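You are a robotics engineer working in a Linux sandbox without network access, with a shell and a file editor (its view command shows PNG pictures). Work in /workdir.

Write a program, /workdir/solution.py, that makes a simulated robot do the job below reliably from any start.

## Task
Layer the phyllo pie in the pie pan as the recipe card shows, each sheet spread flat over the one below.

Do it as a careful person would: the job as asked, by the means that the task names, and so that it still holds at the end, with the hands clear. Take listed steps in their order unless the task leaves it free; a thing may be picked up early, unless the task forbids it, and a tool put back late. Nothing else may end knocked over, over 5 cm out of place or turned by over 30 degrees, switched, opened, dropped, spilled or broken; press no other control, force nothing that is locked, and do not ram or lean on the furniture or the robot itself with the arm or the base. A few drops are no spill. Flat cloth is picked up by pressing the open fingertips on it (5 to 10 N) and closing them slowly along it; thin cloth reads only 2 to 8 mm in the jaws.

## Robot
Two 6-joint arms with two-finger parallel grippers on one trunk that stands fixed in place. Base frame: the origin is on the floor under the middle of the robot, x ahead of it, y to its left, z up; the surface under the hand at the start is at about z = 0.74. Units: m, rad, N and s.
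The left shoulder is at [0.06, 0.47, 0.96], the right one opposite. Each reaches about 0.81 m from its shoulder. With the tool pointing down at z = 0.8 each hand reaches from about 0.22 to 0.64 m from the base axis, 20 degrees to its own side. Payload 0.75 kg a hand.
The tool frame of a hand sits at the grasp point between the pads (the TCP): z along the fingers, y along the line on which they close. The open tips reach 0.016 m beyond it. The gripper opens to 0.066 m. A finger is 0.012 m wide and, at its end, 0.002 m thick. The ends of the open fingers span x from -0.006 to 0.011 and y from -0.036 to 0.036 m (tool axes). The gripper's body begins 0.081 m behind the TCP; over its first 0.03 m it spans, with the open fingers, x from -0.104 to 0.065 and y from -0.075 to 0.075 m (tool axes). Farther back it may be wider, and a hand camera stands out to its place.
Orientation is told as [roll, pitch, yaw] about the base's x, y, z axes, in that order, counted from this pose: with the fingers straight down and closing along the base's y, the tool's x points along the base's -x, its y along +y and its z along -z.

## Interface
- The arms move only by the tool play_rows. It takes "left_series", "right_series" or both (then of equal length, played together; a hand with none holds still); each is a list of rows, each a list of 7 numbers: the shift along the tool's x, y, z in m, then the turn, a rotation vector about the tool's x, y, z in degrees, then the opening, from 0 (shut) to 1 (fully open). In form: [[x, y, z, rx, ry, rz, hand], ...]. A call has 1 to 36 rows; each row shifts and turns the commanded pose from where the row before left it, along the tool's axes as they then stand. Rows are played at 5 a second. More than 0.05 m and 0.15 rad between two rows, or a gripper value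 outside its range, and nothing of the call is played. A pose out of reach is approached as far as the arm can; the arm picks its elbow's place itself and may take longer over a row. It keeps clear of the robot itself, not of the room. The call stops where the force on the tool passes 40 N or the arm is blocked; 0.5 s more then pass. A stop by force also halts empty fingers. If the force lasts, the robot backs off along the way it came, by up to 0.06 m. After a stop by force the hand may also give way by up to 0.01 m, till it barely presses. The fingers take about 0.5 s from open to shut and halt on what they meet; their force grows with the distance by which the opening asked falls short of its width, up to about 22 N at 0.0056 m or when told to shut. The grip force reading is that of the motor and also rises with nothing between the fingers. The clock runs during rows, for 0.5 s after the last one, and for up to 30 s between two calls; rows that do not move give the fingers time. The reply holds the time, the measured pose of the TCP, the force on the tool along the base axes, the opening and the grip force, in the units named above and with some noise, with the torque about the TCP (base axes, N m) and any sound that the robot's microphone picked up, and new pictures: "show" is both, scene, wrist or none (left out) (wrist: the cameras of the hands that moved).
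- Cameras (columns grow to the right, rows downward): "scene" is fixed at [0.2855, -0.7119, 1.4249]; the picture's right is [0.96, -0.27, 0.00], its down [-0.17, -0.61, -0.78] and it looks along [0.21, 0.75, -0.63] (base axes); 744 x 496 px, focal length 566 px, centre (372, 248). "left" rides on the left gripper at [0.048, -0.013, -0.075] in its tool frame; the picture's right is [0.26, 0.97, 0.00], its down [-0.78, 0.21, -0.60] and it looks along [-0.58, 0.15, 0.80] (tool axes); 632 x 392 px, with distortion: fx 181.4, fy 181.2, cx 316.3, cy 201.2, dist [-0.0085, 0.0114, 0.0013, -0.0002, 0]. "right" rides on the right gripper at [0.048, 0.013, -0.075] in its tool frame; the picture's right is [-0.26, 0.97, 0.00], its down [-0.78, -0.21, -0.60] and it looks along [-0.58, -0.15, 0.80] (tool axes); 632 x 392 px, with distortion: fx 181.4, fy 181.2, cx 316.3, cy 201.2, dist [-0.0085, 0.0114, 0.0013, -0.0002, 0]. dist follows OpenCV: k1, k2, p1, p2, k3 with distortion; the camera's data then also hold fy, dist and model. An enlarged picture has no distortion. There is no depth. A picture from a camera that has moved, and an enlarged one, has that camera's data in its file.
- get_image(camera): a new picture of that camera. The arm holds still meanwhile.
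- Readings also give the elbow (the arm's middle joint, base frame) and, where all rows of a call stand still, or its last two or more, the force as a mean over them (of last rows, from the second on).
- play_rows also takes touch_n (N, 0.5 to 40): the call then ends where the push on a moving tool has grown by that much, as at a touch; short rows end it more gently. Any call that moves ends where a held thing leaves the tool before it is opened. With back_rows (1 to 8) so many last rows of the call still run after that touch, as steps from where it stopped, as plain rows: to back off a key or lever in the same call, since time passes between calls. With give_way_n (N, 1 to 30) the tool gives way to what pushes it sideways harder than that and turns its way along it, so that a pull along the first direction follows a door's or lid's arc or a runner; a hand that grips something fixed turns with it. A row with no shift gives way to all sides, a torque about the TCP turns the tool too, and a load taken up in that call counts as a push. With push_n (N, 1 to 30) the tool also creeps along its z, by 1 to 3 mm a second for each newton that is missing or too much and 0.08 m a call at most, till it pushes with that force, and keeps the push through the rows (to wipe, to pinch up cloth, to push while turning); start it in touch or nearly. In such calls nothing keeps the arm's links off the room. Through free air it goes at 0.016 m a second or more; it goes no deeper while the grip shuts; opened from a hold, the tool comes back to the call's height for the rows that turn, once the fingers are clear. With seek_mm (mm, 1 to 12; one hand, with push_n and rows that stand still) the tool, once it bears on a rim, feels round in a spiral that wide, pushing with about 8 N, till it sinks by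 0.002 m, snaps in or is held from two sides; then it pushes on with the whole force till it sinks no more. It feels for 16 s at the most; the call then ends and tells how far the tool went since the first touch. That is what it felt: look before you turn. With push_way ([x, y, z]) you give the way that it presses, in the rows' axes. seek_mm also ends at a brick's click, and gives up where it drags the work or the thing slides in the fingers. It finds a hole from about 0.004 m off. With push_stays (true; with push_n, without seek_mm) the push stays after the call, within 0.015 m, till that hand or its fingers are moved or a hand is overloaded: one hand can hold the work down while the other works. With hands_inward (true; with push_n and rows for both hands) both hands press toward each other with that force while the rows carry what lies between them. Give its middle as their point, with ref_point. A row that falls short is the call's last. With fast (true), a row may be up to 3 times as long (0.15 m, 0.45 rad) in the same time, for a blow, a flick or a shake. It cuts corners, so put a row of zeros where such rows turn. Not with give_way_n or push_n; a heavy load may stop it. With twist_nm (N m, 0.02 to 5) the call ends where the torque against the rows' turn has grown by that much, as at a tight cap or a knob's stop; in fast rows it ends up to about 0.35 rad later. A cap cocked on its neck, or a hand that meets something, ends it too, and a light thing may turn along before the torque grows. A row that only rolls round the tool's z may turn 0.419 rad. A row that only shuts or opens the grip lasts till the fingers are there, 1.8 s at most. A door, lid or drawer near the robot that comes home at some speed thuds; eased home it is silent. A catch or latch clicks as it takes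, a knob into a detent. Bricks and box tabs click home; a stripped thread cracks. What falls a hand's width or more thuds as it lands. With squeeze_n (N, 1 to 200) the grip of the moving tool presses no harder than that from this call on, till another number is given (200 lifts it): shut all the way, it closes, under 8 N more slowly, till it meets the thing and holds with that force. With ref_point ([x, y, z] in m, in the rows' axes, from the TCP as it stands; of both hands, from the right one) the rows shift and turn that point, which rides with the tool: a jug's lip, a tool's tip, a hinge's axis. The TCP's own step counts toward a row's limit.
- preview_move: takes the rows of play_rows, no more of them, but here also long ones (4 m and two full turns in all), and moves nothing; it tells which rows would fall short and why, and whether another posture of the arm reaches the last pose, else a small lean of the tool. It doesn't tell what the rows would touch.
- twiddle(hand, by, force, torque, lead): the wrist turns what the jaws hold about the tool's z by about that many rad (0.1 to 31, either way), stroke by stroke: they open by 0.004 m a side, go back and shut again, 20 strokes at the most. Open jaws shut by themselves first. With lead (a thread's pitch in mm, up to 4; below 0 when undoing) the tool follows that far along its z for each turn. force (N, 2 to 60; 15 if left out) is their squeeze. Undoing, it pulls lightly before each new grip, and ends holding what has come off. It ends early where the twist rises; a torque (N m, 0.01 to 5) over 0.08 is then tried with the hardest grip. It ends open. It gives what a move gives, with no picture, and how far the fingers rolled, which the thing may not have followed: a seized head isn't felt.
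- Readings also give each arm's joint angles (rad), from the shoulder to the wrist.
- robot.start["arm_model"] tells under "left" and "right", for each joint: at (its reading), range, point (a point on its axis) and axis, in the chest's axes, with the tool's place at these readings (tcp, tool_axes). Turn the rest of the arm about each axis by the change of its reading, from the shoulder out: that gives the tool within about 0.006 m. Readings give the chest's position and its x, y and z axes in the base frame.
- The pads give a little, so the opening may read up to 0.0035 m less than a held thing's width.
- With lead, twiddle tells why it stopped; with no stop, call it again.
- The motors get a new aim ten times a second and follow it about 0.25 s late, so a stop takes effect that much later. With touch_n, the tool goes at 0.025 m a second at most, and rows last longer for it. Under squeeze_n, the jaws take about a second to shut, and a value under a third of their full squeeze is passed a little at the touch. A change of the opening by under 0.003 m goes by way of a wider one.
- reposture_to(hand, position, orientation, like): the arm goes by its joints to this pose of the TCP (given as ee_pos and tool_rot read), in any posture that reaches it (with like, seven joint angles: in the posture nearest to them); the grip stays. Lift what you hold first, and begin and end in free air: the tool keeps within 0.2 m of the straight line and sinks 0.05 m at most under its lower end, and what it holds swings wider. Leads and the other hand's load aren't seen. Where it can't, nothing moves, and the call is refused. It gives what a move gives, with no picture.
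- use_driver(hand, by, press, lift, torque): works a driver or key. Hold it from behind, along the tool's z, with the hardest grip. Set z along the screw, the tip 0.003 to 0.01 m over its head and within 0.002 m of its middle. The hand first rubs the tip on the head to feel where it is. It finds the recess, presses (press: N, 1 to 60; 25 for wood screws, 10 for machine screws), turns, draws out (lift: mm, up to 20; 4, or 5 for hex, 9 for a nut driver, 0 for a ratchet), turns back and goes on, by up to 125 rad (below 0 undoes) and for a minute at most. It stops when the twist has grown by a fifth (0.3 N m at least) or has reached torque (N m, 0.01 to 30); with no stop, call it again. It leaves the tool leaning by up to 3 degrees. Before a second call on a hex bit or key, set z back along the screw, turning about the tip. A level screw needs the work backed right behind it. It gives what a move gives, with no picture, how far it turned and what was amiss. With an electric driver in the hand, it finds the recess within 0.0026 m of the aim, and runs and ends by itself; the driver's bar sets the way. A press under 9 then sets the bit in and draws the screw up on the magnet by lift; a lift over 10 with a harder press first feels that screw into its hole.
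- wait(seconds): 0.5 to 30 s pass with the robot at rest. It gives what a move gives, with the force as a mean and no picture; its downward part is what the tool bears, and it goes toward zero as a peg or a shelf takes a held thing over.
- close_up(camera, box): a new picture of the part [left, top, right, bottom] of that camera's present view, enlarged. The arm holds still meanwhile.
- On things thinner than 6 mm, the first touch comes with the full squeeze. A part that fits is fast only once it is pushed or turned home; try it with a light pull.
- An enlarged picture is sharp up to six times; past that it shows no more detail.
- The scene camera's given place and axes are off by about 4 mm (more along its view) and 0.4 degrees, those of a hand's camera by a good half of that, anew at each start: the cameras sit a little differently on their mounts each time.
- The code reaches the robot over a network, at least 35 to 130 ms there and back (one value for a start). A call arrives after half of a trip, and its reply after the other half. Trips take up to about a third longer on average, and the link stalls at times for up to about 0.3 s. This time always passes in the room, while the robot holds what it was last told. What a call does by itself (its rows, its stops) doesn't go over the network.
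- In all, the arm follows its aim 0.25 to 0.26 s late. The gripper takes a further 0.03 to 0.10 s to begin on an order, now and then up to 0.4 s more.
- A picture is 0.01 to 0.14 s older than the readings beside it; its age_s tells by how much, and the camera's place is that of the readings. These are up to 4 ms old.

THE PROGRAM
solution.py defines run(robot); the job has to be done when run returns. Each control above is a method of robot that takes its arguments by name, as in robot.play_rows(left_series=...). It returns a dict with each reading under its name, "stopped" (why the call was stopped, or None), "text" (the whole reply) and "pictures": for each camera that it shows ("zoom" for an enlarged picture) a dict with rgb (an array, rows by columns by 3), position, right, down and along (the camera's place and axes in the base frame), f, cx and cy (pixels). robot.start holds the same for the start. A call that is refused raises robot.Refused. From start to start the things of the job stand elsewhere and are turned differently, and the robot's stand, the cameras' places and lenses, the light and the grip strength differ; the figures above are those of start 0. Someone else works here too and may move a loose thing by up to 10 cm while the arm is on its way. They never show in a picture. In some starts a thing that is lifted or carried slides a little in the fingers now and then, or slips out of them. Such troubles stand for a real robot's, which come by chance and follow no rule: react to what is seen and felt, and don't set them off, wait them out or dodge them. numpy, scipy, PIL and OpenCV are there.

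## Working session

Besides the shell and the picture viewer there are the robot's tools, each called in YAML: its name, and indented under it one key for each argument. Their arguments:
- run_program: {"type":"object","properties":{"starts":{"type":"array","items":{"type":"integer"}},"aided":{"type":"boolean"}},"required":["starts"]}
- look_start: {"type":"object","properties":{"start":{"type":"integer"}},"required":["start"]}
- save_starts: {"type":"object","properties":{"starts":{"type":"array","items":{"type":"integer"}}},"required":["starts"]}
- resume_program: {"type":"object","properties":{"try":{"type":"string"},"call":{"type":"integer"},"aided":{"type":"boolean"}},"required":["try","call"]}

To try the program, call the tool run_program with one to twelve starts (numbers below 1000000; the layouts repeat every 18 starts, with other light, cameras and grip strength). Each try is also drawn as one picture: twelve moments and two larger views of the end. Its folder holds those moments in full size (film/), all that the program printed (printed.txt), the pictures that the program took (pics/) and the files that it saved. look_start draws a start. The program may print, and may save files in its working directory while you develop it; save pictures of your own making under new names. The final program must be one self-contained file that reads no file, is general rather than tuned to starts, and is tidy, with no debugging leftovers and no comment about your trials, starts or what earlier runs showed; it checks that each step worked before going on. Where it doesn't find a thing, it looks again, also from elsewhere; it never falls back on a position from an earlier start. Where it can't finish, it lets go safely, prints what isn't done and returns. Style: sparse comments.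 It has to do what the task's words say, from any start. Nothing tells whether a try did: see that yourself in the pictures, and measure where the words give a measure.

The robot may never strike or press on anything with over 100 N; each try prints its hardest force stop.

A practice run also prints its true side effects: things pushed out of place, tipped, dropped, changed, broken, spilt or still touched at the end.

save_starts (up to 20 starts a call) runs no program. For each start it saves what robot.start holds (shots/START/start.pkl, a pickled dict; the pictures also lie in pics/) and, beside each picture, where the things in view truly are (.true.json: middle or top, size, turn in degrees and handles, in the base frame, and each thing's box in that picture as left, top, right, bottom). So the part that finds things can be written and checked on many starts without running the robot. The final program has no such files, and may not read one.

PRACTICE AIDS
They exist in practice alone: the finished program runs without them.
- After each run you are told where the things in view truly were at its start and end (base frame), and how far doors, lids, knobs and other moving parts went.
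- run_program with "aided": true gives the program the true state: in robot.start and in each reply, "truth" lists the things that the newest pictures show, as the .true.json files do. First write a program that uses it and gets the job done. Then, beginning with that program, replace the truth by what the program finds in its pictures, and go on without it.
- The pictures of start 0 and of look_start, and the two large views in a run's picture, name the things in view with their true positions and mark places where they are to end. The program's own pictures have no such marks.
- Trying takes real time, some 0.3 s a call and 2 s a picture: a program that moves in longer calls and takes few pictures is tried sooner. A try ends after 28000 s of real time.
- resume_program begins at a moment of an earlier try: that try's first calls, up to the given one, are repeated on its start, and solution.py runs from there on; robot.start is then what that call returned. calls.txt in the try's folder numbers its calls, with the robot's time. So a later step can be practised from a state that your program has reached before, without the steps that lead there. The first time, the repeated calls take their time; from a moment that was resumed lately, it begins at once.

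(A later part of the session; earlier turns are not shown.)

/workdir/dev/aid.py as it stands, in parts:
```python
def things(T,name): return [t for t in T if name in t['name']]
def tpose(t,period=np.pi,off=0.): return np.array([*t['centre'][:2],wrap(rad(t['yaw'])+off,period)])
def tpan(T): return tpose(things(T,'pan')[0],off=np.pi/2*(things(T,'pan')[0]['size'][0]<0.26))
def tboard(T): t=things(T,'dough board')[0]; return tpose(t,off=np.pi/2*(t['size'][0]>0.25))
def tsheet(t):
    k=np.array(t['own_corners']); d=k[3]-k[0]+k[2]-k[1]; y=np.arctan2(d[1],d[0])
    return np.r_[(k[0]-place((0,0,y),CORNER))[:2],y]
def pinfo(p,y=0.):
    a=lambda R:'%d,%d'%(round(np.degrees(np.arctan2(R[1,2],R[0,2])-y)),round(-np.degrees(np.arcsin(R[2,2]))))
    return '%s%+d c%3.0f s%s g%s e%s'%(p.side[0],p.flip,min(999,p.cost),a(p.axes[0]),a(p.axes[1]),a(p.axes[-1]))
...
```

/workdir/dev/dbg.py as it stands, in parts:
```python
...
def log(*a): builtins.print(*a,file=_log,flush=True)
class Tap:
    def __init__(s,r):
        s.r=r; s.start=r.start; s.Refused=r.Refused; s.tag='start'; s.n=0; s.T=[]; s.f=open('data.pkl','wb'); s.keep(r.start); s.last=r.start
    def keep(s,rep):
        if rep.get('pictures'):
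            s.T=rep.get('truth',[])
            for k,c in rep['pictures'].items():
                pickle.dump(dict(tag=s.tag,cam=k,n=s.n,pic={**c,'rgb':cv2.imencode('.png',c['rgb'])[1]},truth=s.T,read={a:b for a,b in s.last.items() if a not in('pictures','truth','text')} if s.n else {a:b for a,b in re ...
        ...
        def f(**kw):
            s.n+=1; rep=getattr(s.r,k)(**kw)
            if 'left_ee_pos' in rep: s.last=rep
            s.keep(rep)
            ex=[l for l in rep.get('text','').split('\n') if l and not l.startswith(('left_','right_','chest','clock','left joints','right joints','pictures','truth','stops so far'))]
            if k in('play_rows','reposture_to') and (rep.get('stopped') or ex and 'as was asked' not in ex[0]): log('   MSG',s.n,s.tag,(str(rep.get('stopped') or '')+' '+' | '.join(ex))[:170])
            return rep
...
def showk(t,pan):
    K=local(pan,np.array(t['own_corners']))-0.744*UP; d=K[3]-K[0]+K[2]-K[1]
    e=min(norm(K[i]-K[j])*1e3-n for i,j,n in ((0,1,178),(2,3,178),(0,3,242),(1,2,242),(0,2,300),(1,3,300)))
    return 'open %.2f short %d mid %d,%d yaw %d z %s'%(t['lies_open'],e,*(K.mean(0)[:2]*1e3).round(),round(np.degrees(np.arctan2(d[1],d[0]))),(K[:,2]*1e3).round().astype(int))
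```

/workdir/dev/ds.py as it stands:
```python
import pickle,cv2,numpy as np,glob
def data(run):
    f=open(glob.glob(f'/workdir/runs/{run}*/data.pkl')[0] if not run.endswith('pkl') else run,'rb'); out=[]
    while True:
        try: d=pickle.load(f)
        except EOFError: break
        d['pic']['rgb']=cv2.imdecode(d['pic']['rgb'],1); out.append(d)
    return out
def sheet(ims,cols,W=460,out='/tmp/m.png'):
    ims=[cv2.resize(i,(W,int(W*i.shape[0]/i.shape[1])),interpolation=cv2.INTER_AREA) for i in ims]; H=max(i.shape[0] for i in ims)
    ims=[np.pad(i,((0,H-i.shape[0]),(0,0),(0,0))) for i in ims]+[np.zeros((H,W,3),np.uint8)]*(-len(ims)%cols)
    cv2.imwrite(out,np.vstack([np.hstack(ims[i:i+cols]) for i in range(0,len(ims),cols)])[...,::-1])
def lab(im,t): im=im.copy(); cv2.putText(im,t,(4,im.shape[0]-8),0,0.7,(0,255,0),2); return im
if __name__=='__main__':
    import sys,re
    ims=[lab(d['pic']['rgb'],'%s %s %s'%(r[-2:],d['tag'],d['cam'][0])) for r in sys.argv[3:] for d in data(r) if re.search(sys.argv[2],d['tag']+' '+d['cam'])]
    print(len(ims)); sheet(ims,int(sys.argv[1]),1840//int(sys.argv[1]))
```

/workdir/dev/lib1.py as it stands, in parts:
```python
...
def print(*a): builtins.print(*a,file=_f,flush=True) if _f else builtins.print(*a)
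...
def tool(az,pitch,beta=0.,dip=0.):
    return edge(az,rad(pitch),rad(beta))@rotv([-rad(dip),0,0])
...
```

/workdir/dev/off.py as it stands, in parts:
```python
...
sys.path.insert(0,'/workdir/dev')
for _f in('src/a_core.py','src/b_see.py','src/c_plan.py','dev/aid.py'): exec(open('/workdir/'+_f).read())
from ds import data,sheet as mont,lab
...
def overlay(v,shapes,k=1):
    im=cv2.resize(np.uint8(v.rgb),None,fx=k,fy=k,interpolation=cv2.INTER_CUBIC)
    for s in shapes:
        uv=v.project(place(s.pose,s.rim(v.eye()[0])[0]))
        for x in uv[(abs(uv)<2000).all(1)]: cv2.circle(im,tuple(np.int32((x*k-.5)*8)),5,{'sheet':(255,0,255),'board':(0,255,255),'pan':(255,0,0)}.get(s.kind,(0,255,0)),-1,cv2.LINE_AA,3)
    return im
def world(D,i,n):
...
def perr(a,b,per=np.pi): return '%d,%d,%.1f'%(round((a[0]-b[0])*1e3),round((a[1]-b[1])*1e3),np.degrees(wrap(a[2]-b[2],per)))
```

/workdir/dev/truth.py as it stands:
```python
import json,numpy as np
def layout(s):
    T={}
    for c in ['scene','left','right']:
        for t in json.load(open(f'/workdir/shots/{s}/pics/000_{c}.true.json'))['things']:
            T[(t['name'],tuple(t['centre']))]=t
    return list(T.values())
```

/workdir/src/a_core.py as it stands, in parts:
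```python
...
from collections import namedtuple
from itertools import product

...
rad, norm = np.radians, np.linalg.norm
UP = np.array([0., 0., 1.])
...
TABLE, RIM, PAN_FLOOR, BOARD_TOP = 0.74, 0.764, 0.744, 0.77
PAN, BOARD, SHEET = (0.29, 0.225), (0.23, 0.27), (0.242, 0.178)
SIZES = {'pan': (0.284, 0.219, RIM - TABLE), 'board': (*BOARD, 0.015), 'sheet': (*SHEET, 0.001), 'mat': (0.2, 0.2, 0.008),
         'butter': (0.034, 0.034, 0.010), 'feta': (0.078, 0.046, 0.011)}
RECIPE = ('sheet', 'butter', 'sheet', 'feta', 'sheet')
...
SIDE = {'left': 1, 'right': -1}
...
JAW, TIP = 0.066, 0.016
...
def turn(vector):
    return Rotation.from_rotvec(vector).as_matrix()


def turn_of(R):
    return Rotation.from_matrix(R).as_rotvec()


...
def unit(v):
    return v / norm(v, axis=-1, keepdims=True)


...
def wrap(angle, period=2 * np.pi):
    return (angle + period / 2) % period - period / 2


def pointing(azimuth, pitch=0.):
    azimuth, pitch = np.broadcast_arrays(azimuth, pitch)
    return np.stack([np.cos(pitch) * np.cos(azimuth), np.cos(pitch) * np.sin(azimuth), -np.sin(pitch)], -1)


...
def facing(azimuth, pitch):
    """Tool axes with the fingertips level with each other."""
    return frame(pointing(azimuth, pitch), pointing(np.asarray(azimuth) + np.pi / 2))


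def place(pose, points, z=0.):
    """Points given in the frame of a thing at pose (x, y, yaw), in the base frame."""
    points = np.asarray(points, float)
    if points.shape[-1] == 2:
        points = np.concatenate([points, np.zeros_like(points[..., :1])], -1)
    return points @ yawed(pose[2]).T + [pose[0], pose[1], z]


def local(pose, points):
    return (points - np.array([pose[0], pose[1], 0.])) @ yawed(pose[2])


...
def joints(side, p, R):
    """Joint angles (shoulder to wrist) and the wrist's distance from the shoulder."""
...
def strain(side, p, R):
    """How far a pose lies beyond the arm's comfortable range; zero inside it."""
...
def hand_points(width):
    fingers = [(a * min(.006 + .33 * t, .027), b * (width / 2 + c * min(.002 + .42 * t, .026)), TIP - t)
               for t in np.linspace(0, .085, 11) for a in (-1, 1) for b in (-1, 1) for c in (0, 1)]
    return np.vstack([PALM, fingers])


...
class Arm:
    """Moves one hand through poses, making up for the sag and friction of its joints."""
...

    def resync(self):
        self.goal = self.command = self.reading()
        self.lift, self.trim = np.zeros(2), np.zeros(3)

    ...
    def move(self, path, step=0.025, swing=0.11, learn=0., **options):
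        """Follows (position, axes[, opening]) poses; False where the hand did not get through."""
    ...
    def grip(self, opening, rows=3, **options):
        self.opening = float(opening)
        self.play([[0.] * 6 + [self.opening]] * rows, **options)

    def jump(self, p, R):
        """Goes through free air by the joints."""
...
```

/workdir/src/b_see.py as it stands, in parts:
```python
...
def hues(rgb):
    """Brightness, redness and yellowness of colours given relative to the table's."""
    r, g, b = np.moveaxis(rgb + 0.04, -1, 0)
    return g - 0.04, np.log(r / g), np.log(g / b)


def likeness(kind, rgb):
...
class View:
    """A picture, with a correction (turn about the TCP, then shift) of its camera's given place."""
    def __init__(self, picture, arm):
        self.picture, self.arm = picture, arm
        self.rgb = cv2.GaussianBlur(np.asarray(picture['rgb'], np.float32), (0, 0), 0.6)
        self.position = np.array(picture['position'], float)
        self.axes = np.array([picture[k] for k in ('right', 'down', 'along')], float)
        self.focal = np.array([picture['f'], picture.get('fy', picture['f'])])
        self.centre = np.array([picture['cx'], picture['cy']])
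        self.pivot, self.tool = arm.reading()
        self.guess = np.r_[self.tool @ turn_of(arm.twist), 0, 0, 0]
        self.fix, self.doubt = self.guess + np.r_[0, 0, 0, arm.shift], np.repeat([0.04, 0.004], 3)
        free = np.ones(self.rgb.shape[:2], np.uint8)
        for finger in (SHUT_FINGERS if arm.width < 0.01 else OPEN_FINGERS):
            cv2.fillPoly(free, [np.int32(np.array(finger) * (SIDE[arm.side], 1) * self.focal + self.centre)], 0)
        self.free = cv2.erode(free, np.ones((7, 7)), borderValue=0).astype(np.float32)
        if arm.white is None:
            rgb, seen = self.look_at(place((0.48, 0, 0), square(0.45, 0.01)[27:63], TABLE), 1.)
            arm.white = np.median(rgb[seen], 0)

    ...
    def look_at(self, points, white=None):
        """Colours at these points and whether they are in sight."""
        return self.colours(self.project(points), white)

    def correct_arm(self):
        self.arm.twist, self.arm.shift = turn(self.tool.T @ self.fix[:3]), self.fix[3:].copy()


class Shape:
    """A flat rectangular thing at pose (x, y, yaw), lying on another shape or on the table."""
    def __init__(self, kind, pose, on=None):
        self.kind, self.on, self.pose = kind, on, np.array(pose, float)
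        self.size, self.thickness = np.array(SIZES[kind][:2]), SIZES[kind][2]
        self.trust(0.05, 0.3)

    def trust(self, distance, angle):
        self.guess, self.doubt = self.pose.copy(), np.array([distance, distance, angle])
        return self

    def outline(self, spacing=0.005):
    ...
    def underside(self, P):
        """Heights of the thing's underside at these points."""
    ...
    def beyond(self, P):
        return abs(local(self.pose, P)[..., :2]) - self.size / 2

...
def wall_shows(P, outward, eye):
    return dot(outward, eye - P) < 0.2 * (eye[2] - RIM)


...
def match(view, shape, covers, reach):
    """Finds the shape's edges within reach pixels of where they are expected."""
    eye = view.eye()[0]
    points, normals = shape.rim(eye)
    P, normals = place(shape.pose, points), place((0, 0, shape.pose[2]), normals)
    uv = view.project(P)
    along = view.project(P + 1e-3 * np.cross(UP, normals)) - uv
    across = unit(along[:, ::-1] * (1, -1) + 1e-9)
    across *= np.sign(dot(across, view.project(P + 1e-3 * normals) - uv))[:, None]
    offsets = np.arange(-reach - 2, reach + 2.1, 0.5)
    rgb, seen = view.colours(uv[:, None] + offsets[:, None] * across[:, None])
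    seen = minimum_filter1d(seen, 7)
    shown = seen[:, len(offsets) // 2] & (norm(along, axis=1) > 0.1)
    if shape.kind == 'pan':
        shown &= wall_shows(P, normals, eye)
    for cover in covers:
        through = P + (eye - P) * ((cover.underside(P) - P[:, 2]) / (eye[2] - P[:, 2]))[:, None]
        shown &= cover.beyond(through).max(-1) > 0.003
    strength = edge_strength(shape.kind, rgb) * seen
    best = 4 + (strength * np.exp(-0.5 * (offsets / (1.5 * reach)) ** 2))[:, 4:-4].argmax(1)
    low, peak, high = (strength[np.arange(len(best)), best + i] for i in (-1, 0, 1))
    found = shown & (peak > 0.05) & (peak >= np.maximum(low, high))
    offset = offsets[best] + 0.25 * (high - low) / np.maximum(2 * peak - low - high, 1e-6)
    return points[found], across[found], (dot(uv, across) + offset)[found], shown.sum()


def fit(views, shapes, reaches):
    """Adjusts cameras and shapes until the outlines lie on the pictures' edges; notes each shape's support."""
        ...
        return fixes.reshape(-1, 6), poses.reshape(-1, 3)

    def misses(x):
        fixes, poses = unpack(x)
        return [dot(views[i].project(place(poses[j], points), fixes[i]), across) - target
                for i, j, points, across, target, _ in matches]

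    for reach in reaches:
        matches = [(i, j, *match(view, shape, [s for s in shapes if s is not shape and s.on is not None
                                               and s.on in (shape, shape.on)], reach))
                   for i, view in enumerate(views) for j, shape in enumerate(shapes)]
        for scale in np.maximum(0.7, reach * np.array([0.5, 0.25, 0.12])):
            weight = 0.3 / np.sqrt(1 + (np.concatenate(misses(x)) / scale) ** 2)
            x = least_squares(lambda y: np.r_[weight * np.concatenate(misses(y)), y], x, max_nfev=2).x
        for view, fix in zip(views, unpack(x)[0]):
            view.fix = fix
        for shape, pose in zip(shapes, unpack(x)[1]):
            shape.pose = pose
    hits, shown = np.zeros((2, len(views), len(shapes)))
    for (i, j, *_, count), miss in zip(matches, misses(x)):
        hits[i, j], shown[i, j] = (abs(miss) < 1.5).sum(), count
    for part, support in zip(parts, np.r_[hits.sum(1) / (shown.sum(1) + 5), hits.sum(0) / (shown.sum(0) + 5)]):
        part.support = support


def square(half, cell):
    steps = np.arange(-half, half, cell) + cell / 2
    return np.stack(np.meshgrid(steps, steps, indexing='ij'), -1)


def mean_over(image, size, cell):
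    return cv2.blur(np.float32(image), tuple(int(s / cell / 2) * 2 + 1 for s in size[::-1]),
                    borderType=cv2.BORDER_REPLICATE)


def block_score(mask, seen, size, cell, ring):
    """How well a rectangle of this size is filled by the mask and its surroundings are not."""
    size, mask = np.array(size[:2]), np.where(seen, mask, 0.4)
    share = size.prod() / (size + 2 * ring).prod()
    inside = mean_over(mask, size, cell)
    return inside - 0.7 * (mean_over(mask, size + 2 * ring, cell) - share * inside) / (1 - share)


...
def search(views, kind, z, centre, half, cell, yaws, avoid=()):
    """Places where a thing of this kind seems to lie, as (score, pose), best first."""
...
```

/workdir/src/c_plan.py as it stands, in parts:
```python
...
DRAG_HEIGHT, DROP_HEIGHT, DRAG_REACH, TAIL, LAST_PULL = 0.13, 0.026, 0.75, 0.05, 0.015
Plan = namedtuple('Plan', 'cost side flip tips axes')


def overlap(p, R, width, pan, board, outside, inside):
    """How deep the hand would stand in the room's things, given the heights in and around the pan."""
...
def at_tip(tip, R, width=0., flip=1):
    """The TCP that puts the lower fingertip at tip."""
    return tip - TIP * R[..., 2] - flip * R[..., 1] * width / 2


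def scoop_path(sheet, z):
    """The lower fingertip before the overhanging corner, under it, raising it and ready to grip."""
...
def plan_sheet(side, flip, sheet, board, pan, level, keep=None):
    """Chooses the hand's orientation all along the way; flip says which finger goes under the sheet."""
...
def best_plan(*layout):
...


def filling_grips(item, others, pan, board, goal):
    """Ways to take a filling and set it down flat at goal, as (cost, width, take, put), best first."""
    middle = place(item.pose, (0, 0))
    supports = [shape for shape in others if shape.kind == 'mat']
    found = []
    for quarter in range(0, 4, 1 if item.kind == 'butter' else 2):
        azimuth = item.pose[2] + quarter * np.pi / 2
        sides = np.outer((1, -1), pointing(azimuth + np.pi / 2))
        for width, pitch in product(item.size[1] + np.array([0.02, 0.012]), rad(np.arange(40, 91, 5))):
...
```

```bash
cd /workdir && python - <<'E'
s=open('src/c_plan.py').read()
i=s.index("def filling_grips(")
s=s[:i]+'''def above(point, azimuth, pitch, R):
    """The TCP that has the fingertips just over the height of point, with the pads at it."""
    return at_tip(point + (0.002 + 0.004 * np.cos(pitch)) * UP + 0.005 * np.cos(pitch) * pointing(azimuth), R)


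def best_grip(item, others, pan, board, goal, keep=None):
    """The easiest way for the left hand to take a filling and set it down flat at goal."""
    middle, grips = place(item.pose, (0, 0)), []
    turns = pan[2] + rad(np.arange(-180, 180, 15))
    for pitch, room in product(rad((40, 45, 52, 60, 70, 80, 90)), (0.02, 0.012)):
        width, Rs = item.size[1] + room, facing(turns, pitch)
        ps = above(goal + 0.001 * UP, turns, pitch, Rs)
        putting = (10 * (strain('left', ps, Rs) + overlap(ps, Rs, width, pan, board, TABLE, TABLE))
                   + 3 * strain('left', ps + 0.07 * UP, Rs) + 2 * wrap(turns - pan[2], np.pi / 2) ** 2)
        for quarter, askew in product(range(0, 360, 90 if item.kind == 'butter' else 180), (0, -18, 18)):
            azimuth = item.pose[2] + rad(quarter + askew)
            sides = np.outer((0.5, -0.5), pointing(azimuth + np.pi / 2))
            over_mat = item.on.beyond(middle + sides * width).max(-1) < 0.008
            low = np.maximum(item.underside(middle + sides * item.size[1]), over_mat * (TABLE + item.on.thickness))
            R = turn(np.arctan2(low[0] - low[1], width) * pointing(azimuth)) @ facing(azimuth, pitch)
            p = above(middle + low.mean() * UP, azimuth, pitch, R)
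            cost = (10 * (strain('left', p, R) + overlap(p, R, width, pan, board, TABLE - 0.01, TABLE))
                    + 3 * strain('left', p + 0.08 * UP, R) + 4 * (np.pi / 2 - pitch) ** 2 - 150 * room + abs(askew))
            hand = p + hand_points(width) @ R.T
            for other in others:
                beside = hand[hand[:, 2] < other.underside(hand) + other.thickness + 0.003]
                cost += 4e3 * (0.004 - other.beyond(beside).max(-1)).max(initial=0)
            if keep is not None:
                cost += 50 * norm(turn_of(keep.T @ R)) ** 2
            costs = cost + putting + 0.3 * ((joints('left', ps, Rs)[0] - joints('left', p, R)[0])[:, 3:] ** 2).sum(1)
            grips.append(Grip(costs.min(), width, (p, R), (ps[costs.argmin()], Rs[costs.argmin()])))
    return min(grips, key=lambda grip: grip.cost)
'''
s=s.replace("Plan = namedtuple('Plan', 'cost side flip tips axes')","Plan = namedtuple('Plan', 'cost side flip tips axes')\nGrip = namedtuple('Grip', 'cost width take put')")
open('src/c_plan.py','w').write(s)

s=open('src/b_see.py').read()
s=s.replace("""        self.free = cv2.erode(""","""        self.support = None
        self.free = cv2.erode(""")
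s=s.replace("""        matches = [(i, j, *match(view, shape, [s for s in shapes if s is not shape and s.on is not None
                                               and s.on in (shape, shape.on)], reach))
                   for i, view in enumerate(views) for j, shape in enumerate(shapes)]
""","""        matches = [(i, j, *match(view, shape, [s for s in shapes if s.on is shape],
                                 reach if view.support is None else min(reach, 4)))
                   for i, view in enumerate(views) for j, shape in enumerate(shapes)]
""")
s=s.replace("""        shown &= wall_shows(P, normals, eye)
""","""        shown &= wall_shows(P, normals, eye)
    if shape.kind == 'sheet':
        shown &= points[:, 1] > -SHEET[1] / 2 + 1e-3
""")
s=s.replace("""        self.trust(0.05, 0.3)

    def trust(self, distance, angle):
        self.guess, self.doubt = self.pose.copy(), np.array([distance, distance, angle])
        return self
""","""        self.guess, self.doubt = self.pose.copy(), np.array([0.05, 0.05, 0.3])
""")
s=s.replace("""def block_score(mask, seen, size, cell, ring):
    \"\"\"How well a rectangle of this size is filled by the mask and its surroundings are not.\"\"\"
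    size, mask = np.array(size[:2]), np.where(seen, mask, 0.4)
    share = size.prod() / (size + 2 * ring).prod()
    inside = mean_over(mask, size, cell)
    return inside - 0.7 * (mean_over(mask, size + 2 * ring, cell) - share * inside) / (1 - share)
""","""def block_score(mask, seen, size, cell, ring):
    \"\"\"How well a rectangle of this size is filled by the mask and its surroundings are not.\"\"\"
    size, mask = np.array(size[:2]), np.where(seen, mask, 0.4)
    share = size.prod() / (size + 2 * ring).prod()
    inside = mean_over(mask, size, cell)
    return inside - 0.7 * (mean_over(mask, size + 2 * ring, cell) - share * inside) / (1 - share)
""")
s+='''

def find_room(views):
    """Board, mat and pan, with the cameras' places corrected on them; None if one is not seen."""
    found = [search(views, 'board', BOARD_TOP, (0.48, -0.2), 0.42, 0.006, range(-36, 37, 6)),
             search(views, 'mat', TABLE, (0.48, 0.3), 0.4, 0.006, range(-45, 45, 6))]
    if not all(found):
        return None
    shapes = [Shape(kind, best[0][1]) for kind, best in zip(('board', 'mat'), found)]
    fit(views, shapes, (25, 14, 8, 4))
    for score, pose in search(views, 'pan', RIM, (0.48, 0.05), 0.4, 0.003, range(-21, 22, 3), shapes)[:1]:
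        shapes.append(Shape('pan', pose))
        fit(views, shapes, (4, 4, 3))
        if score > 0.42 and min(shape.support for shape in shapes) > 0.3:
            return shapes


def coverage(views, kind, P):
    """How much each of these points looks like that kind of thing; nan where no camera sees it."""
    sights = [view.look_at(P) for view in views]
    count = sum(seen.astype(float) for _, seen in sights)
    return sum(likeness(kind, rgb) * seen for rgb, seen in sights) / np.where(count, count, np.nan)


def find_top_sheet(views, board):
    """The uppermost sheet of the shingled pile, which is the leftmost."""
    grid = square(0.16, 0.002)[50:110]
    covered = np.nan_to_num(coverage(views[-1:], 'sheet', place(board.pose, grid, BOARD_TOP))).mean(0) > 0.5
    if covered.sum() * 0.002 < 0.7 * SHEET[1]:
        return None
    middle = place(board.pose, (-0.019, grid[0, covered, 1].max() - SHEET[1] / 2))
    return Shape('sheet', (*middle[:2], board.pose[2]), board)


def find_fillings(views, kind, on, centre, half, avoid=()):
    """Fillings of this kind around centre, surest first."""
    z = PAN_FLOOR + 0.02 if on.kind == 'pan' else TABLE + 0.012
    found = []
    for _, rough in search(views, kind, z, centre, half, 0.004, (0, 45, 90, 135), avoid)[:5]:
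        found += search(views, kind, z, rough, 0.07, 0.0015, range(0, 90 if kind == 'butter' else 180, 6), avoid)[:1]
    fillings = []
    for score, pose in sorted(found, key=lambda f: -f[0]):
        if score > 0.5 and all(norm(pose[:2] - other.pose[:2]) > 0.03 for other in fillings):
            fillings.append(Shape(kind, pose, on))
    return fillings
'''
open('src/b_see.py','w').write(s)
E
cat > dev/t12.py <<'E'
exec(open('/workdir/dev/off.py').read())
for n in map(int,sys.argv[1:]):
    T=[t for t in layout(n) if 'size' in t]; pan,board=tpan(T),tboard(T)
    m=(things(T,'filling board')+[dict(centre=[2,2,0],yaw=0)])[0]
    mat=Shape('mat',tpose(m))
    it=[Shape(k,tpose(t,off=np.pi/2*(t['size'][0]<t['size'][1])),mat) for k in('butter','feta') for t in things(T,k)]
    out=[]
    for j,x in enumerate(it):
        others=[o for o in it if o is not x and (x.kind=='butter' or o.kind=='feta')]
        r=[]
        for s in(1,-1):
            c,w,(p,R),(q,Q)=best_grip(x,others,pan,board,place(pan,(0.05*s,0),0.745+0.011*(j>1)))
            r.append('%3.0f/%d'%(c,np.degrees(np.arcsin(-R[2,2]))+.5))
        out.append('%s(%.2f,%.2f) %s w%d'%(x.kind[0],*x.pose[:2],' '.join(r),w*1e3))
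    print('%2d'%n,' | '.join(out))
E
time python dev/t12.py 0 3 7 8 14
cat > dev/s1.py <<'E'
exec(open('/workdir/dev/off.py').read())
ims=[]
def terr(x,T):
    c=[t for t in things(T,x.kind) if 'centre' in t]
    if not c: return '?'
    t=min(c,key=lambda t:norm(np.array(t['centre'][:2])-x.pose[:2]))
    if x.kind=='sheet': return perr(x.pose,tsheet(t))
    return perr(x.pose,tpose(t,off=np.pi/2),np.pi/2 if x.kind=='butter' else np.pi)
for run in sys.argv[2:]:
    n=int(run.split('start')[1]); D=data(run); arms={}
    for tag in dict.fromkeys(d['tag'] for d in D):
      if not re.match(sys.argv[1],tag): continue
      ds={d['cam']:d for d in D if d['tag']==tag}
      if 'left' not in ds or 'right' not in ds: continue
      T=world(D,[i for i,d in enumerate(D) if d is ds['left']][0],n)
      t0=time.time()
      V=[view(ds[c],arms) for c in('left','right')]; L,R=V
      room=find_room(V)
      if not room: print(n,tag,'NO ROOM'); ims+=[overlay(v,[]) for v in V]; continue
      board,mat,pan=room; sh=find_top_sheet(V,board); S=room+[sh]*(sh is not None)
      F=sum([find_fillings([L],k,mat,(0.48,0.3),0.42,[board,pan]) for k in('butter','feta')],[])
      G=sum([find_fillings(V,k,pan,pan.pose,0.16) for k in('butter','feta')],[])
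      fit(V,S+F,(4,4,3))
      print(n,tag,'b',perr(board.pose,tboard(T)),'p',perr(pan.pose,tpan(T)),*[x.kind[0]+' '+terr(x,T) for x in S[3:]+F],'IN',*[x.kind[0]+' '+terr(x,T) for x in G],'sup',' '.join('%.1f'%x.support for x in V+S+F),'%.1fs'%(time.time()-t0))
      ims+=[overlay(v,S+F+G) for v in V]
mont(ims[:12],3,620)
E
python dev/s1.py 'survey|laid|.*put' 020_start18 020_start23 020_start28 020_start31
```

```text
 0 b(0.55,0.22)  -2/70  -3/80 w54 | b(0.59,0.32)  -2/68  -3/77 w54 | f(0.33,0.19)   7/70  -3/80 w66 | f(0.31,0.29)  -1/60  -3/80 w66
 3 b(0.62,0.33)   0/45  -2/70 w54 | b(0.52,0.26)   1/45  -2/70 w54 | f(0.62,0.24)   0/45  -2/70 w66 | f(0.36,0.30)   4/52  -2/70 w66
 7 b(0.36,0.25)  -3/80  -3/90 w54 | b(0.49,0.26)  -3/80  -3/90 w54 | f(0.44,0.48)  -2/80  -3/90 w66 | f(0.65,0.34)  16/59  16/59 w66
 8 b(0.36,0.19)   1/45  -2/69 w54 | b(0.41,0.13)   1/45  -2/70 w54 | f(0.40,0.35)  23/52  14/69 w66 | f(0.53,0.31)   2/45  -2/70 w66
14 b(0.39,0.44)  -2/70  -3/90 w54 | b(0.58,0.40)  -2/70  -3/90 w54 | f(0.67,0.37)  -1/51  -1/51 w66 | f(0.44,0.30)  -1/70  -3/87 w66
18 survey0 b 6,0,1.3 p 3,2,1.0 s 6,1,0.8 b -1,5,0.2 b 1,5,0.3 f 0,1,1.3 f 389,-234,-42.1 IN f -2,4,2.0 f 40,-127,44.0 f 186,-399,26.0 sup 0.9 0.9 0.9 0.8 0.9 0.9 0.8 0.9 0.9 0.4 2.9s
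18 laid0 b 7,-1,1.0 p 8,2,0.1 s -20,10,-0.1 b 11,7,1.1 b 8,4,1.3 f 5,2,1.0 f 391,-243,-10.5 IN f 2,5,2.0 f 43,-126,44.0 sup 0.8 0.7 0.6 0.9 0.9 0.6 0.8 0.8 0.9 0.4 2.8s
18 butterput b 10,0,1.0 p 11,2,0.3 s -18,10,-0.0 f 7,2,1.1 IN b 4,10,2.0 b 2,11,2.0 f 3,6,2.0 f 45,-126,44.0 sup 0.8 0.8 0.6 0.9 0.9 0.5 0.9 2.6s
23 survey0 b 2,0,-0.9 p 11,0,-1.5 s 4,1,-1.3 b 20,-1,-13.1 f 15,-2,-0.1 f 16,3,-0.4 f 144,-193,-13.2 IN f 14,-1,-2.0 f -150,-371,76.0 f -188,-127,76.0 f 143,-189,46.0 sup 0.9 0.8 0.9 0.8 0.8 0.9 0.6 0.8 0.9 0.4 2.9s
23 laid0 b 4,-1,-0.8 p 11,-1,-1.3 s 4,1,-0.9 b 20,-1,-9.8 f 16,-1,-0.8 f 16,3,-0.6 f 145,-186,-14.7 IN f -105,-401,76.0 f -72,-133,76.0 f -190,-127,76.0 f -124,-278,76.0 sup 0.9 0.8 0.9 0.8 0.8 0.9 0.6 0.9 0.9 0.4 2.8s
23 butterput b 4,-1,-0.8 p 10,0,-1.5 s 5,1,-0.9 f 17,3,-0.4 f 17,-2,-0.9 f 146,-187,-11.7 IN b 4,5,-7.0 f -106,-401,76.0 f -52,-136,76.0 f -206,-143,-20.0 sup 0.9 0.8 0.9 0.8 0.8 0.9 0.9 0.9 0.5 2.8s
23 laid1 b 4,-1,-0.9 p 9,-1,-1.5 s 2,0,-1.2 f 16,-1,-0.9 f 16,3,-0.5 f 145,-187,-11.3 IN f -207,-142,-20.0 f -141,-266,22.0 f -53,-134,76.0 f -36,-289,76.0 sup 0.9 0.8 0.9 0.8 0.7 0.9 0.9 0.9 0.4 2.8s
23 fetaput b 6,-2,-0.9 p 13,-1,-1.2 s 5,-1,-1.3 f 197,2,-34.7 IN f 12,0,-5.0 f 15,-6,1.0 f 10,-95,55.0 f 22,-86,31.0 sup 0.9 0.8 1.0 0.8 0.8 0.9 0.5 2.6s
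23 laid2 b 6,-1,-0.9 p 12,-1,-1.0 s 0,-1,-1.3 IN f 11,-1,-5.0 f 16,-5,1.0 f 12,-96,55.0 sup 1.0 0.8 0.9 0.8 0.8 0.9 2.5s
28 survey0 b 4,2,0.8 p -1,5,1.6 s 4,3,0.8 b -2,5,0.3 b -1,7,3.3 f -5,5,-0.1 f -4,6,1.0 f 199,-294,49.7 IN b -17,4,3.0 f 188,-306,48.0 sup 0.9 0.9 0.9 0.9 0.9 0.9 0.9 0.8 0.9 0.9 0.6 2.9s
28 laid0 b 5,1,0.8 p 0,5,1.6 s 5,3,0.8 b -1,5,1.0 b 0,7,2.8 f -5,5,0.1 f -3,7,1.0 IN b -14,4,3.0 f 194,-379,66.0 sup 0.9 0.9 0.9 0.9 1.0 1.0 0.8 0.8 0.9 0.9 2.8s
28 butterput b 6,1,0.8 p 0,5,1.6 s 5,3,0.8 f -5,5,0.1 f -3,7,1.5 IN b -6,-7,3.0 b -9,11,-2.0 f 190,-305,48.0 sup 0.9 0.9 0.9 0.9 1.0 1.0 0.8 0.9 2.6s
31 survey0 b 0,0,0.6 p -5,0,1.1 s 0,1,0.9 b -8,2,5.8 b -6,0,-2.4 f -9,-1,1.3 f -8,-2,1.2 IN b -11,-16,-1.0 f 48,-475,52.0 f 101,-209,28.0 sup 0.9 0.9 0.8 0.8 0.9 1.0 0.8 0.7 0.9 0.9 2.9s
real	0m5.950s
user	0m5.880s
sys	0m0.169s
```

```bash
cd /workdir && python - <<'E'
s=open('src/b_see.py').read()
i=s.index("def find_fillings(")
s=s[:i]+'''def find_fillings(views, kind, on, centre, half, avoid=()):
    """Fillings of this kind around centre, surest first."""
    z, fillings = PAN_FLOOR + 0.02 if on.kind == 'pan' else TABLE + 0.012, []
    for _, rough in search(views, kind, z, centre, half, 0.004, (0, 45, 90, 135), avoid)[:6]:
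        if norm(rough[:2] - centre[:2], np.inf) > half or on.kind == 'pan' and on.beyond(place(rough, (0, 0))).max() > 0:
            continue
        close = search(views, kind, z, rough, 0.06, 0.0015, range(0, 90 if kind == 'butter' else 180, 6))
        for score, pose in [c for c in close if norm(c[1][:2] - rough[:2]) < 0.02][:1]:
            filling = Shape(kind, pose, on)
            points, normals = filling.outline()
            rgb, seen = views[0].look_at(place(pose, points + 0.012 * normals, z))
            set_apart = on.kind == 'pan' or np.mean((hues(rgb)[0] > 1.2) & seen) < 0.25
            if score > 0.5 and set_apart and all(norm(pose[:2] - other.pose[:2]) > 0.03 for other in fillings):
                filling.score = score
                fillings.append(filling)
    return sorted(fillings, key=lambda filling: -filling.score)
'''
open('src/b_see.py','w').write(s)
E
sed -i "s/x.kind\[0\]+' '+terr(x,T)/x.kind[0]+'%.2f '%getattr(x,'score',0)+terr(x,T)/g" dev/s1.py
python dev/s1.py 'survey|laid0|.*put' 020_start18 020_start23 020_start28 020_start31 | sed 's/ b [^ ]* p [^ ]* s0.00 [^ ]*//; s/sup.*//'
```

```text
18 survey0 b0.86 0,5,-0.7 b0.85 2,5,0.9 f0.74 1,1,1.3 IN f0.57 39,-126,44.0 
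18 laid0 b0.86 12,7,2.2 b0.85 8,5,0.6 f0.73 6,2,1.0 IN f0.60 43,-126,44.0 
18 butterput f0.71 7,2,1.2 IN b0.94 3,11,2.0 b0.87 2,10,2.0 f0.53 44,-127,44.0 
23 survey0 b0.83 22,0,-11.2 f0.91 14,-3,-1.5 f0.90 16,3,-0.5 IN f0.57 -189,-128,76.0 
23 laid0 b0.83 22,1,-11.1 f0.91 15,-2,-1.2 f0.89 15,3,-0.6 IN f0.53 -72,-134,76.0 f0.52 -189,-126,76.0 f0.51 -124,-277,76.0 f0.50 9,-212,-14.0 f0.50 13,-150,-20.0 
23 butterput f0.92 17,3,-0.4 f0.90 17,-2,-1.3 IN b0.86 4,5,-1.0 f0.56 -51,-136,76.0 f0.56 -206,-142,-20.0 
23 fetaput IN f0.67 11,0,-5.0 f0.60 16,-6,1.0 f0.55 -51,44,-5.0 f0.55 11,-96,55.0 f0.54 21,-87,31.0 f0.52 -6,55,55.0 
28 survey0 b0.85 -1,7,3.8 b0.85 -2,5,0.9 f0.90 -5,5,-0.0 f0.87 -4,7,0.9 IN 
28 laid0 b0.85 -1,5,1.8 b0.85 0,7,2.9 f0.89 -5,5,0.1 f0.85 -3,7,1.0 IN 
28 butterput f0.87 -5,5,0.1 f0.81 -3,7,1.4 IN b0.92 -5,-8,3.0 b0.89 -9,10,-2.0 
31 survey0 b0.85 -8,3,5.6 b0.80 -6,0,-1.3 f0.92 -9,-1,1.4 f0.76 -8,-3,1.2 IN f0.55 101,-208,28.0 
```

```bash
cd /workdir && python - <<'E'
s=open('src/b_see.py').read()
i=s.index("def find_fillings(")
s=s[:i]+'''def find_fillings(view, kind, mat, centre, half, avoid):
    """Fillings of this kind that lie apart on the mat or the table around centre, surest first."""
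    z, found = TABLE + 0.012, []
    for _, rough in search([view], kind, z, centre, half, 0.004, (0, 45, 90, 135), avoid)[:6]:
        close = search([view], kind, z, rough, 0.07, 0.0015, range(0, 90 if kind == 'butter' else 180, 6))
        for score, pose in [c for c in close if norm(c[1][:2] - rough[:2]) < 0.025][:1]:
            filling = Shape(kind, pose, mat)
            points, normals = filling.outline()
            rgb, seen = view.look_at(place(pose, points + 0.012 * normals, z))
            apart = np.mean((hues(rgb)[0] > 1.2) & seen) < 0.25
            if score > 0.5 and apart and all(norm(pose[:2] - other.pose[:2]) > 0.03 for _, other in found):
                found.append((score, filling))
    return [filling for _, filling in sorted(found, key=lambda f: -f[0])]


def stands_out(views, kind, pose, z):
    """How much yellower (butter) or whiter (feta) than the dough around it the place near pose is."""
    best = 0.
    for view in views:
        rgb, seen = view.look_at(place(pose, square(0.08, 0.002), z))
        tint = hues(rgb)[2]
        dough = seen & (hues(rgb)[0] > 1.1)
        if dough.mean() > 0.5:
            tint = np.where(dough, tint - np.median(tint[dough]), 0) * (1 if kind == 'butter' else -1)
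            best = max(best, mean_over(tint, 0.7 * np.array(SIZES[kind][:2]), 0.002)[28:52, 28:52].max())
    return best
'''
open('src/b_see.py','w').write(s)
E
cat > src/d_main.py <<'E'


# ---------------------------------------------------------------- the job

# Where the hands look from: x, y, z, azimuth and pitch of the left hand, mirrored for the right.
OUTLOOKS = ((0.27, 0.24, 1.24, -10, 72), (0.24, 0.3, 1.2, 5, 80), (0.3, 0.2, 1.2, -20, 60), (0.3, 0.4, 1.2, 10, 66))
SLOTS = (0.05, -0.05)
TRIES = 5


class Trouble(Exception):
    pass


class Cook:
    def __init__(self, robot):
        self.robot, self.arms = robot, {side: Arm(robot, side) for side in SIDE}
        self.outlooks = dict.fromkeys(SIDE)
        self.views = self.board = self.mat = self.pan = None
        self.level = PAN_FLOOR

    def look(self, side):
        return View(self.robot.get_image(camera=side)['pictures'][side], self.arms[side])

    def go(self, side, pose):
        self.outlooks[side] = None
        if not self.arms[side].jump(*pose):
            raise Trouble(f'the {side} arm was stopped on its way')

    def withdraw(self, outlook=OUTLOOKS[0]):
        x, y, z, azimuth, pitch = outlook
        for side, arm in sorted(self.arms.items(), key=lambda item: -item[1].pose()[0][2]):
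            if self.outlooks[side] != outlook:
                self.go(side, (np.array([x, SIDE[side] * y, z]), facing(SIDE[side] * rad(azimuth), rad(pitch))))
                arm.grip(0, 1)
                self.outlooks[side] = outlook

    def survey(self, wanted='the pan', find=lambda: True):
        """Looks over the table, from one place after another until find() gives something."""
        for outlook in OUTLOOKS:
            self.withdraw(outlook)
            self.views = [self.look(side) for side in SIDE]
            room = find_room(self.views)
            if room:
                self.board, self.mat, self.pan = room
                found = find()
                if found:
                    return found
        raise Trouble(f'cannot see {wanted}')

    def close_look(self, view, things, reaches):
        """Locates the hand among the things; False if the first of them is not where it was."""
        before = things[0].pose.copy()
        fit(self.views + [view], things + [self.board, self.mat, self.pan], reaches)
        if view.supports[0] < 0.5 or norm(view.fix[3:]) > 0.02 or norm((things[0].pose - before)[:2]) > 0.03:
            return False
        view.correct_arm()
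        return True

    # ------------------------------------------------------------ sheets

    def scoop(self, sheet):
        """Slips one finger under the sheet's overhanging corner and shuts; gives the plan if the corner is held."""
        def poses(height=0.):
            R = plan.axes[0]
            return [(at_tip(tip + height * UP, R, JAW, plan.flip), R) for tip in scoop_path(sheet.pose, R[:, 2])]

        plan = best_plan(sheet.pose, self.board.pose, self.pan.pose, self.level)
        arm = self.arms[plan.side]
        self.go(plan.side, poses(0.11)[0])
        arm.move([(*poses(0.09)[0], 1.), poses(0.07)[0]], step=0.02, squeeze_n=200)
        for height, reaches in ((0.03, (30, 15, 8, 4)), (0., (12, 6, 4))):
            if not self.close_look(self.look(plan.side), [sheet], reaches):
                arm.move([poses(0.11)[0]])
                return None
            plan = plan_sheet(plan.side, plan.flip, sheet.pose, self.board.pose, self.pan.pose, self.level,
                              plan.axes[0][:, 2])
            arm.move([poses(height)[0]], step=0.015, learn=0.7)
        tip, R = scoop_path(sheet.pose, plan.axes[0][:, 2])[-1], plan.axes[1]
        closing = [(at_tip(tip + 0.003 * UP * (w < 0.6), R, w * JAW, plan.flip), R, w) for w in (0.6, 0.45, 0.3, 0.15, 0.)]
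        if arm.move(poses()[1:2], step=0.008) and arm.move(poses()[2:] + closing, step=0.008):
            arm.grip(0, 2)
            if holds_sheet(arm):
                return plan
        self.let_go(arm)

    def let_go(self, arm):
        """Opens a little and draws the fingers out from under the sheet."""
        p, R = arm.true_goal()
        flip, away = -np.sign(R[2, 1]), -unit(R[:, 2] * (1, 1, 0))
        tip, opening = p + TIP * R[:, 2] + flip * R[:, 1] * arm.opening * JAW / 2, max(arm.opening, 0.3)
        steps = [(0, 0, (arm.opening + opening) / 2), (0, 0, opening), (0.045, 0.004, opening), (0.055, 0.12, opening)]
        arm.move([(at_tip(tip + back * away + up * UP, R, w * JAW, flip), R, w) for back, up, w in steps], step=0.012)

    def drag(self, plan):
        arm = self.arms[plan.side]
        path = [(at_tip(tip, R), R) for tip, R in zip(plan.tips[1:], plan.axes[2:])]
        for i in range(0, len(path), 4):
            arm.move(path[i:i + 4], step=0.012, swing=0.07)
            if not holds_sheet(arm):
                break
        self.let_go(arm)

    def add_sheet(self):
        for _ in range(TRIES):
            plan = self.scoop(self.survey('a sheet on the board', lambda: find_top_sheet(self.views, self.board)))
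            if plan:
                self.drag(plan)
                self.survey()
                return
        raise Trouble('cannot get hold of the sheet')

    # ------------------------------------------------------------ fillings

    def loose_fillings(self, kind):
        found = find_fillings(self.views[0], kind, self.mat, (0.48, 0.3), 0.42, [self.board, self.pan])
        fit(self.views, found + [self.board, self.mat, self.pan], (4, 3))
        return [filling for filling in found if filling.support > 0.55]

    def slot(self, offset):
        return place(self.pan.pose, (offset, 0), self.level)

    def pick(self, item, others, offset):
        """Takes the filling gently; gives the grip if it is held."""
        def choose(keep=None):
            return best_grip(item, others, self.pan.pose, self.board.pose, self.slot(offset), keep)

        arm, grip = self.arms['left'], choose()
        self.go('left', raised(grip.take, 0.11))
        arm.move([(*raised(grip.take, 0.085), 1.), raised(grip.take, 0.07)], step=0.015)
        for height, reaches in ((0.03, (25, 12, 6, 4)), (0.018, (10, 5, 4))):
            if not self.close_look(self.look('left'), [item] + others, reaches):
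                arm.move([raised(grip.take, 0.11)])
                return None
            grip = choose(grip.take[1])
            arm.move([raised(grip.take, height)], step=0.015, learn=0.7)
        opening = min(1., grip.width / JAW)
        arm.move([(*raised(grip.take, 0.016), opening), grip.take], step=0.006, learn=0.5)
        for height in (0., 0.003, 0.006):
            if height:
                arm.move([raised(grip.take, height)])
            arm.grip(0, 8, squeeze_n=3)
            if arm.width < item.size[1] + 0.004:
                break
        held = holds(arm, item)
        if not held:
            arm.grip(opening)
        arm.move([raised(grip.take, 0.09)], step=0.015)
        return grip if held and holds(arm, item) else None

    def put(self, item, grip):
        arm = self.arms['left']
        arm.move([raised(grip.put, 0.09), raised(grip.put, 0.03)], learn=0.7)
        held = holds(arm, item)
        if held:
            arm.move([grip.put], step=0.006)
        arm.grip(min(1., (item.size[1] + 0.012) / JAW))
        arm.move([raised(grip.put, 0.1)], step=0.015)
        return held

    def add_fillings(self, kind):
        free = list(SLOTS)
        for _ in range(len(SLOTS) + TRIES):
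            items = self.survey(f'the {kind}', lambda: self.loose_fillings(kind))[:len(free)]
            around = items + (self.loose_fillings('feta') if kind == 'butter' else [])
            beside = {item: [other for other in around if other is not item] for item in items}
            cost = {(item, offset): best_grip(item, beside[item], self.pan.pose, self.board.pose, self.slot(offset)).cost
                    for item in items for offset in free}
            pairs = min((list(zip(items, order)) for order in permutations(free)), key=lambda ps: sum(map(cost.get, ps)))
            item, offset = min(pairs, key=cost.get)
            grip = self.pick(item, beside[item], offset)
            if grip and self.put(item, grip):
                free.remove(offset)
            if not free:
                self.level += item.thickness
                return
        raise Trouble(f'cannot bring the {kind} into the pan')


def raised(pose, height):
    return pose[0] + height * UP, pose[1]


def holds_sheet(arm):
    return 0.0005 < arm.width < 0.01


def holds(arm, item):
    return -0.009 < arm.width - item.size[1] < 0.005


def run(robot):
    cook, steps = Cook(robot), list(RECIPE)
    try:
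        while steps:
            if steps[0] == 'sheet':
                cook.add_sheet()
                cook.level += 0.001
            else:
                cook.add_fillings(steps[0])
            steps.pop(0)
    except (Trouble, robot.Refused) as trouble:
        print(f'Stopped: {trouble}. Not done: {", ".join(steps)}.')
E
python - <<'E'
s=open('/workdir/src/a_core.py').read()
s=s.replace("from itertools import product","from itertools import permutations, product")
s=s.replace("""    def resync(self):""","""    def true_goal(self):
        return self.goal[0] + self.shift, self.goal[1] @ self.twist

    def resync(self):""")
open('/workdir/src/a_core.py','w').write(s)
s=open('/workdir/src/b_see.py').read()
s=s.replace("""    for part, support in zip(parts, np.r_[hits.sum(1) / (shown.sum(1) + 5), hits.sum(0) / (shown.sum(0) + 5)]):
        part.support = support
""","""    for view, supports in zip(views, hits / (shown + 5)):
        view.supports = supports
    for shape, support in zip(shapes, hits.sum(0) / (shown.sum(0) + 5)):
        shape.support = support
""").replace("self.support = None","self.supports = None").replace("view.support is None","view.supports is None")
s=s.replace("hits[i, j], shown[i, j] = (abs(miss) < 1.5).sum(), count","hits[i, j], shown[i, j] = (abs(miss) < 2).sum(), count")
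open('/workdir/src/b_see.py','w').write(s)
E
cat > dev/hook.py <<'E'


import traceback
def near(T,x):
    c=[t for t in things(T,{'mat':'filling board','board':'dough board'}.get(x.kind,x.kind)) if 'centre' in t]
    return min(c,key=lambda t:norm(np.array(t['centre'][:2])-x.pose[:2])) if c else None
def terr(x,T):
    t=near(T,x)
    if t is None: return '?'
    b=tsheet(t) if x.kind=='sheet' else tpose(t,off=np.pi/2); a=x.pose
    return '%d,%d,%.0f'%(round((a[0]-b[0])*1e3),round((a[1]-b[1])*1e3),np.degrees(wrap(a[2]-b[2],np.pi/2)))
def hook(cls,name):
    def deco(f):
        old=getattr(cls,name); setattr(cls,name,lambda s,*a,**k:f(s,lambda:old(s,*a,**k),*a,**k))
    return deco
STATE=dict(n=0,step='',known={},pre=None)
def tag(s,t): STATE['n']+=1; s.robot.tag='%02d%s'%(STATE['n'],t)
def alltruth(s):
    T={}
    for x in s.robot.recent[-2:]:
        for t in x: T[t['name'],tuple(np.round(t.get('centre',0),2).ravel())]=t
    return list(T.values())
@hook(Cook,'survey')
def _(s,go,*a):
    tag(s,'survey'); r=go(); T=alltruth(s)
    if s.outlooks['left']!=OUTLOOKS[0]: log('  OUTLOOK',OUTLOOKS.index(s.outlooks['left']))
    if STATE['n']==1: log('room pan',terr(s.pan,T),'board',terr(s.board,T),'mat',terr(s.mat,T))
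    for k in('pan','dough board','filling board'):
        for t in things(T,k)[:1]:
            if k in STATE['known'] and norm(STATE['known'][k]-t['centre'])>0.004: log('  MOVED',k,(t['centre']-STATE['known'][k]).round(3))
            STATE['known'][k]=np.array(t['centre'])
    if STATE['pre'] and things(T,'pan'):
        kind,pre=STATE['pre']; STATE['pre']=None
        new=[t for t in things(T,kind) if 'centre' in t]
        if new and kind=='sheet':
            t=max(new,key=lambda t:min([norm(np.array(t['own_corners'])-k) for k in pre]+[9])); log('  => LAID',showk(t,tpan(T)),'t',round(s.robot.last['clock']))
        elif new:
            t=min(new,key=lambda t:norm(t['centre']-pre)); log('  => PUT',((local(tpan(T),np.array(t['centre']))-0.744*UP)*1e3).round().astype(int),'tilt',t['tilt'],'out %.2f'%stands_out(s.views,kind,(*pre[:2],STATE['yaw']),pre[2]+0.01))
    STATE['T']=T
    return r
@hook(Cook,'close_look')
def _(s,go,view,th,reaches):
    r=go(); T=s.robot.recent[-1]
    log('   look',th[0].kind[0],'OK' if r else 'BAD','sup %.2f'%view.supports[0],'err',terr(th[0],T),'pan',terr(s.pan,STATE['T']),'tw',np.degrees(view.tool.T@view.fix[:3]).round(1),'sh',(view.fix[3:]*1e3).round().astype(int)); tag(s,'close'); return r
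@hook(Cook,'scoop')
def _(s,go,sheet):
    tag(s,'close'); T=STATE['T']; t=near(T,sheet); r=go()
    log('sheet',pinfo(r,sheet.pose[2])+' w %.1f'%(s.arms[r.side].width*1e3) if r else 'MISSED')
    if r and t: STATE['pre']=('sheet',[np.array(x['own_corners']) for x in things(T,'sheet') if x is not t])
    return r
@hook(Cook,'pick')
def _(s,go,item,others,offset):
    tag(s,'close'); t=near(STATE['T'],item); r=go()
    log(item.kind,t and t['tilt'],'c%.0f pitch %.0f w %.1f'%(r.cost,np.degrees(np.arcsin(-r.take[1][2,2])),s.arms['left'].width*1e3) if r else 'MISSED w %.1f'%(s.arms['left'].width*1e3))
    STATE['pre']=(item.kind,s.slot(offset)); STATE['yaw']=r and np.arctan2(r.put[1][1,1],r.put[1][0,1])+np.pi/2 or 0
    return r
_run=run
def run(robot):
    robot=Tap(robot); builtins_print=print
    globals()['print']=lambda *a:(log(*a),builtins.print(*a))
    try: _run(robot)
    except Exception: log(traceback.format_exc()[-700:])
    log('end t',round(robot.last['clock']))
E
sed -i "s/s.r=r; s.start=r.start;/s.r=r; s.recent=[]; s.start=r.start;/; s/            s.T=rep.get('truth',\[\])/            s.T=rep.get('truth',[]); s.recent=s.recent[-3:]+[s.T]/" dev/dbg.py
cat > dev/mk.sh <<'E'
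#!/bin/bash
cd /workdir; cat src/a_core.py src/b_see.py src/c_plan.py src/d_main.py > final.py
if [ "$1" = final ]; then cp final.py solution.py; else cat final.py dev/aid.py dev/dbg.py dev/hook.py $@ > solution.py; fi
python -m py_compile solution.py && (python -m pyflakes final.py 2>/dev/null; true)
E
chmod +x dev/mk.sh; dev/mk.sh
```

```text
(no output)
```

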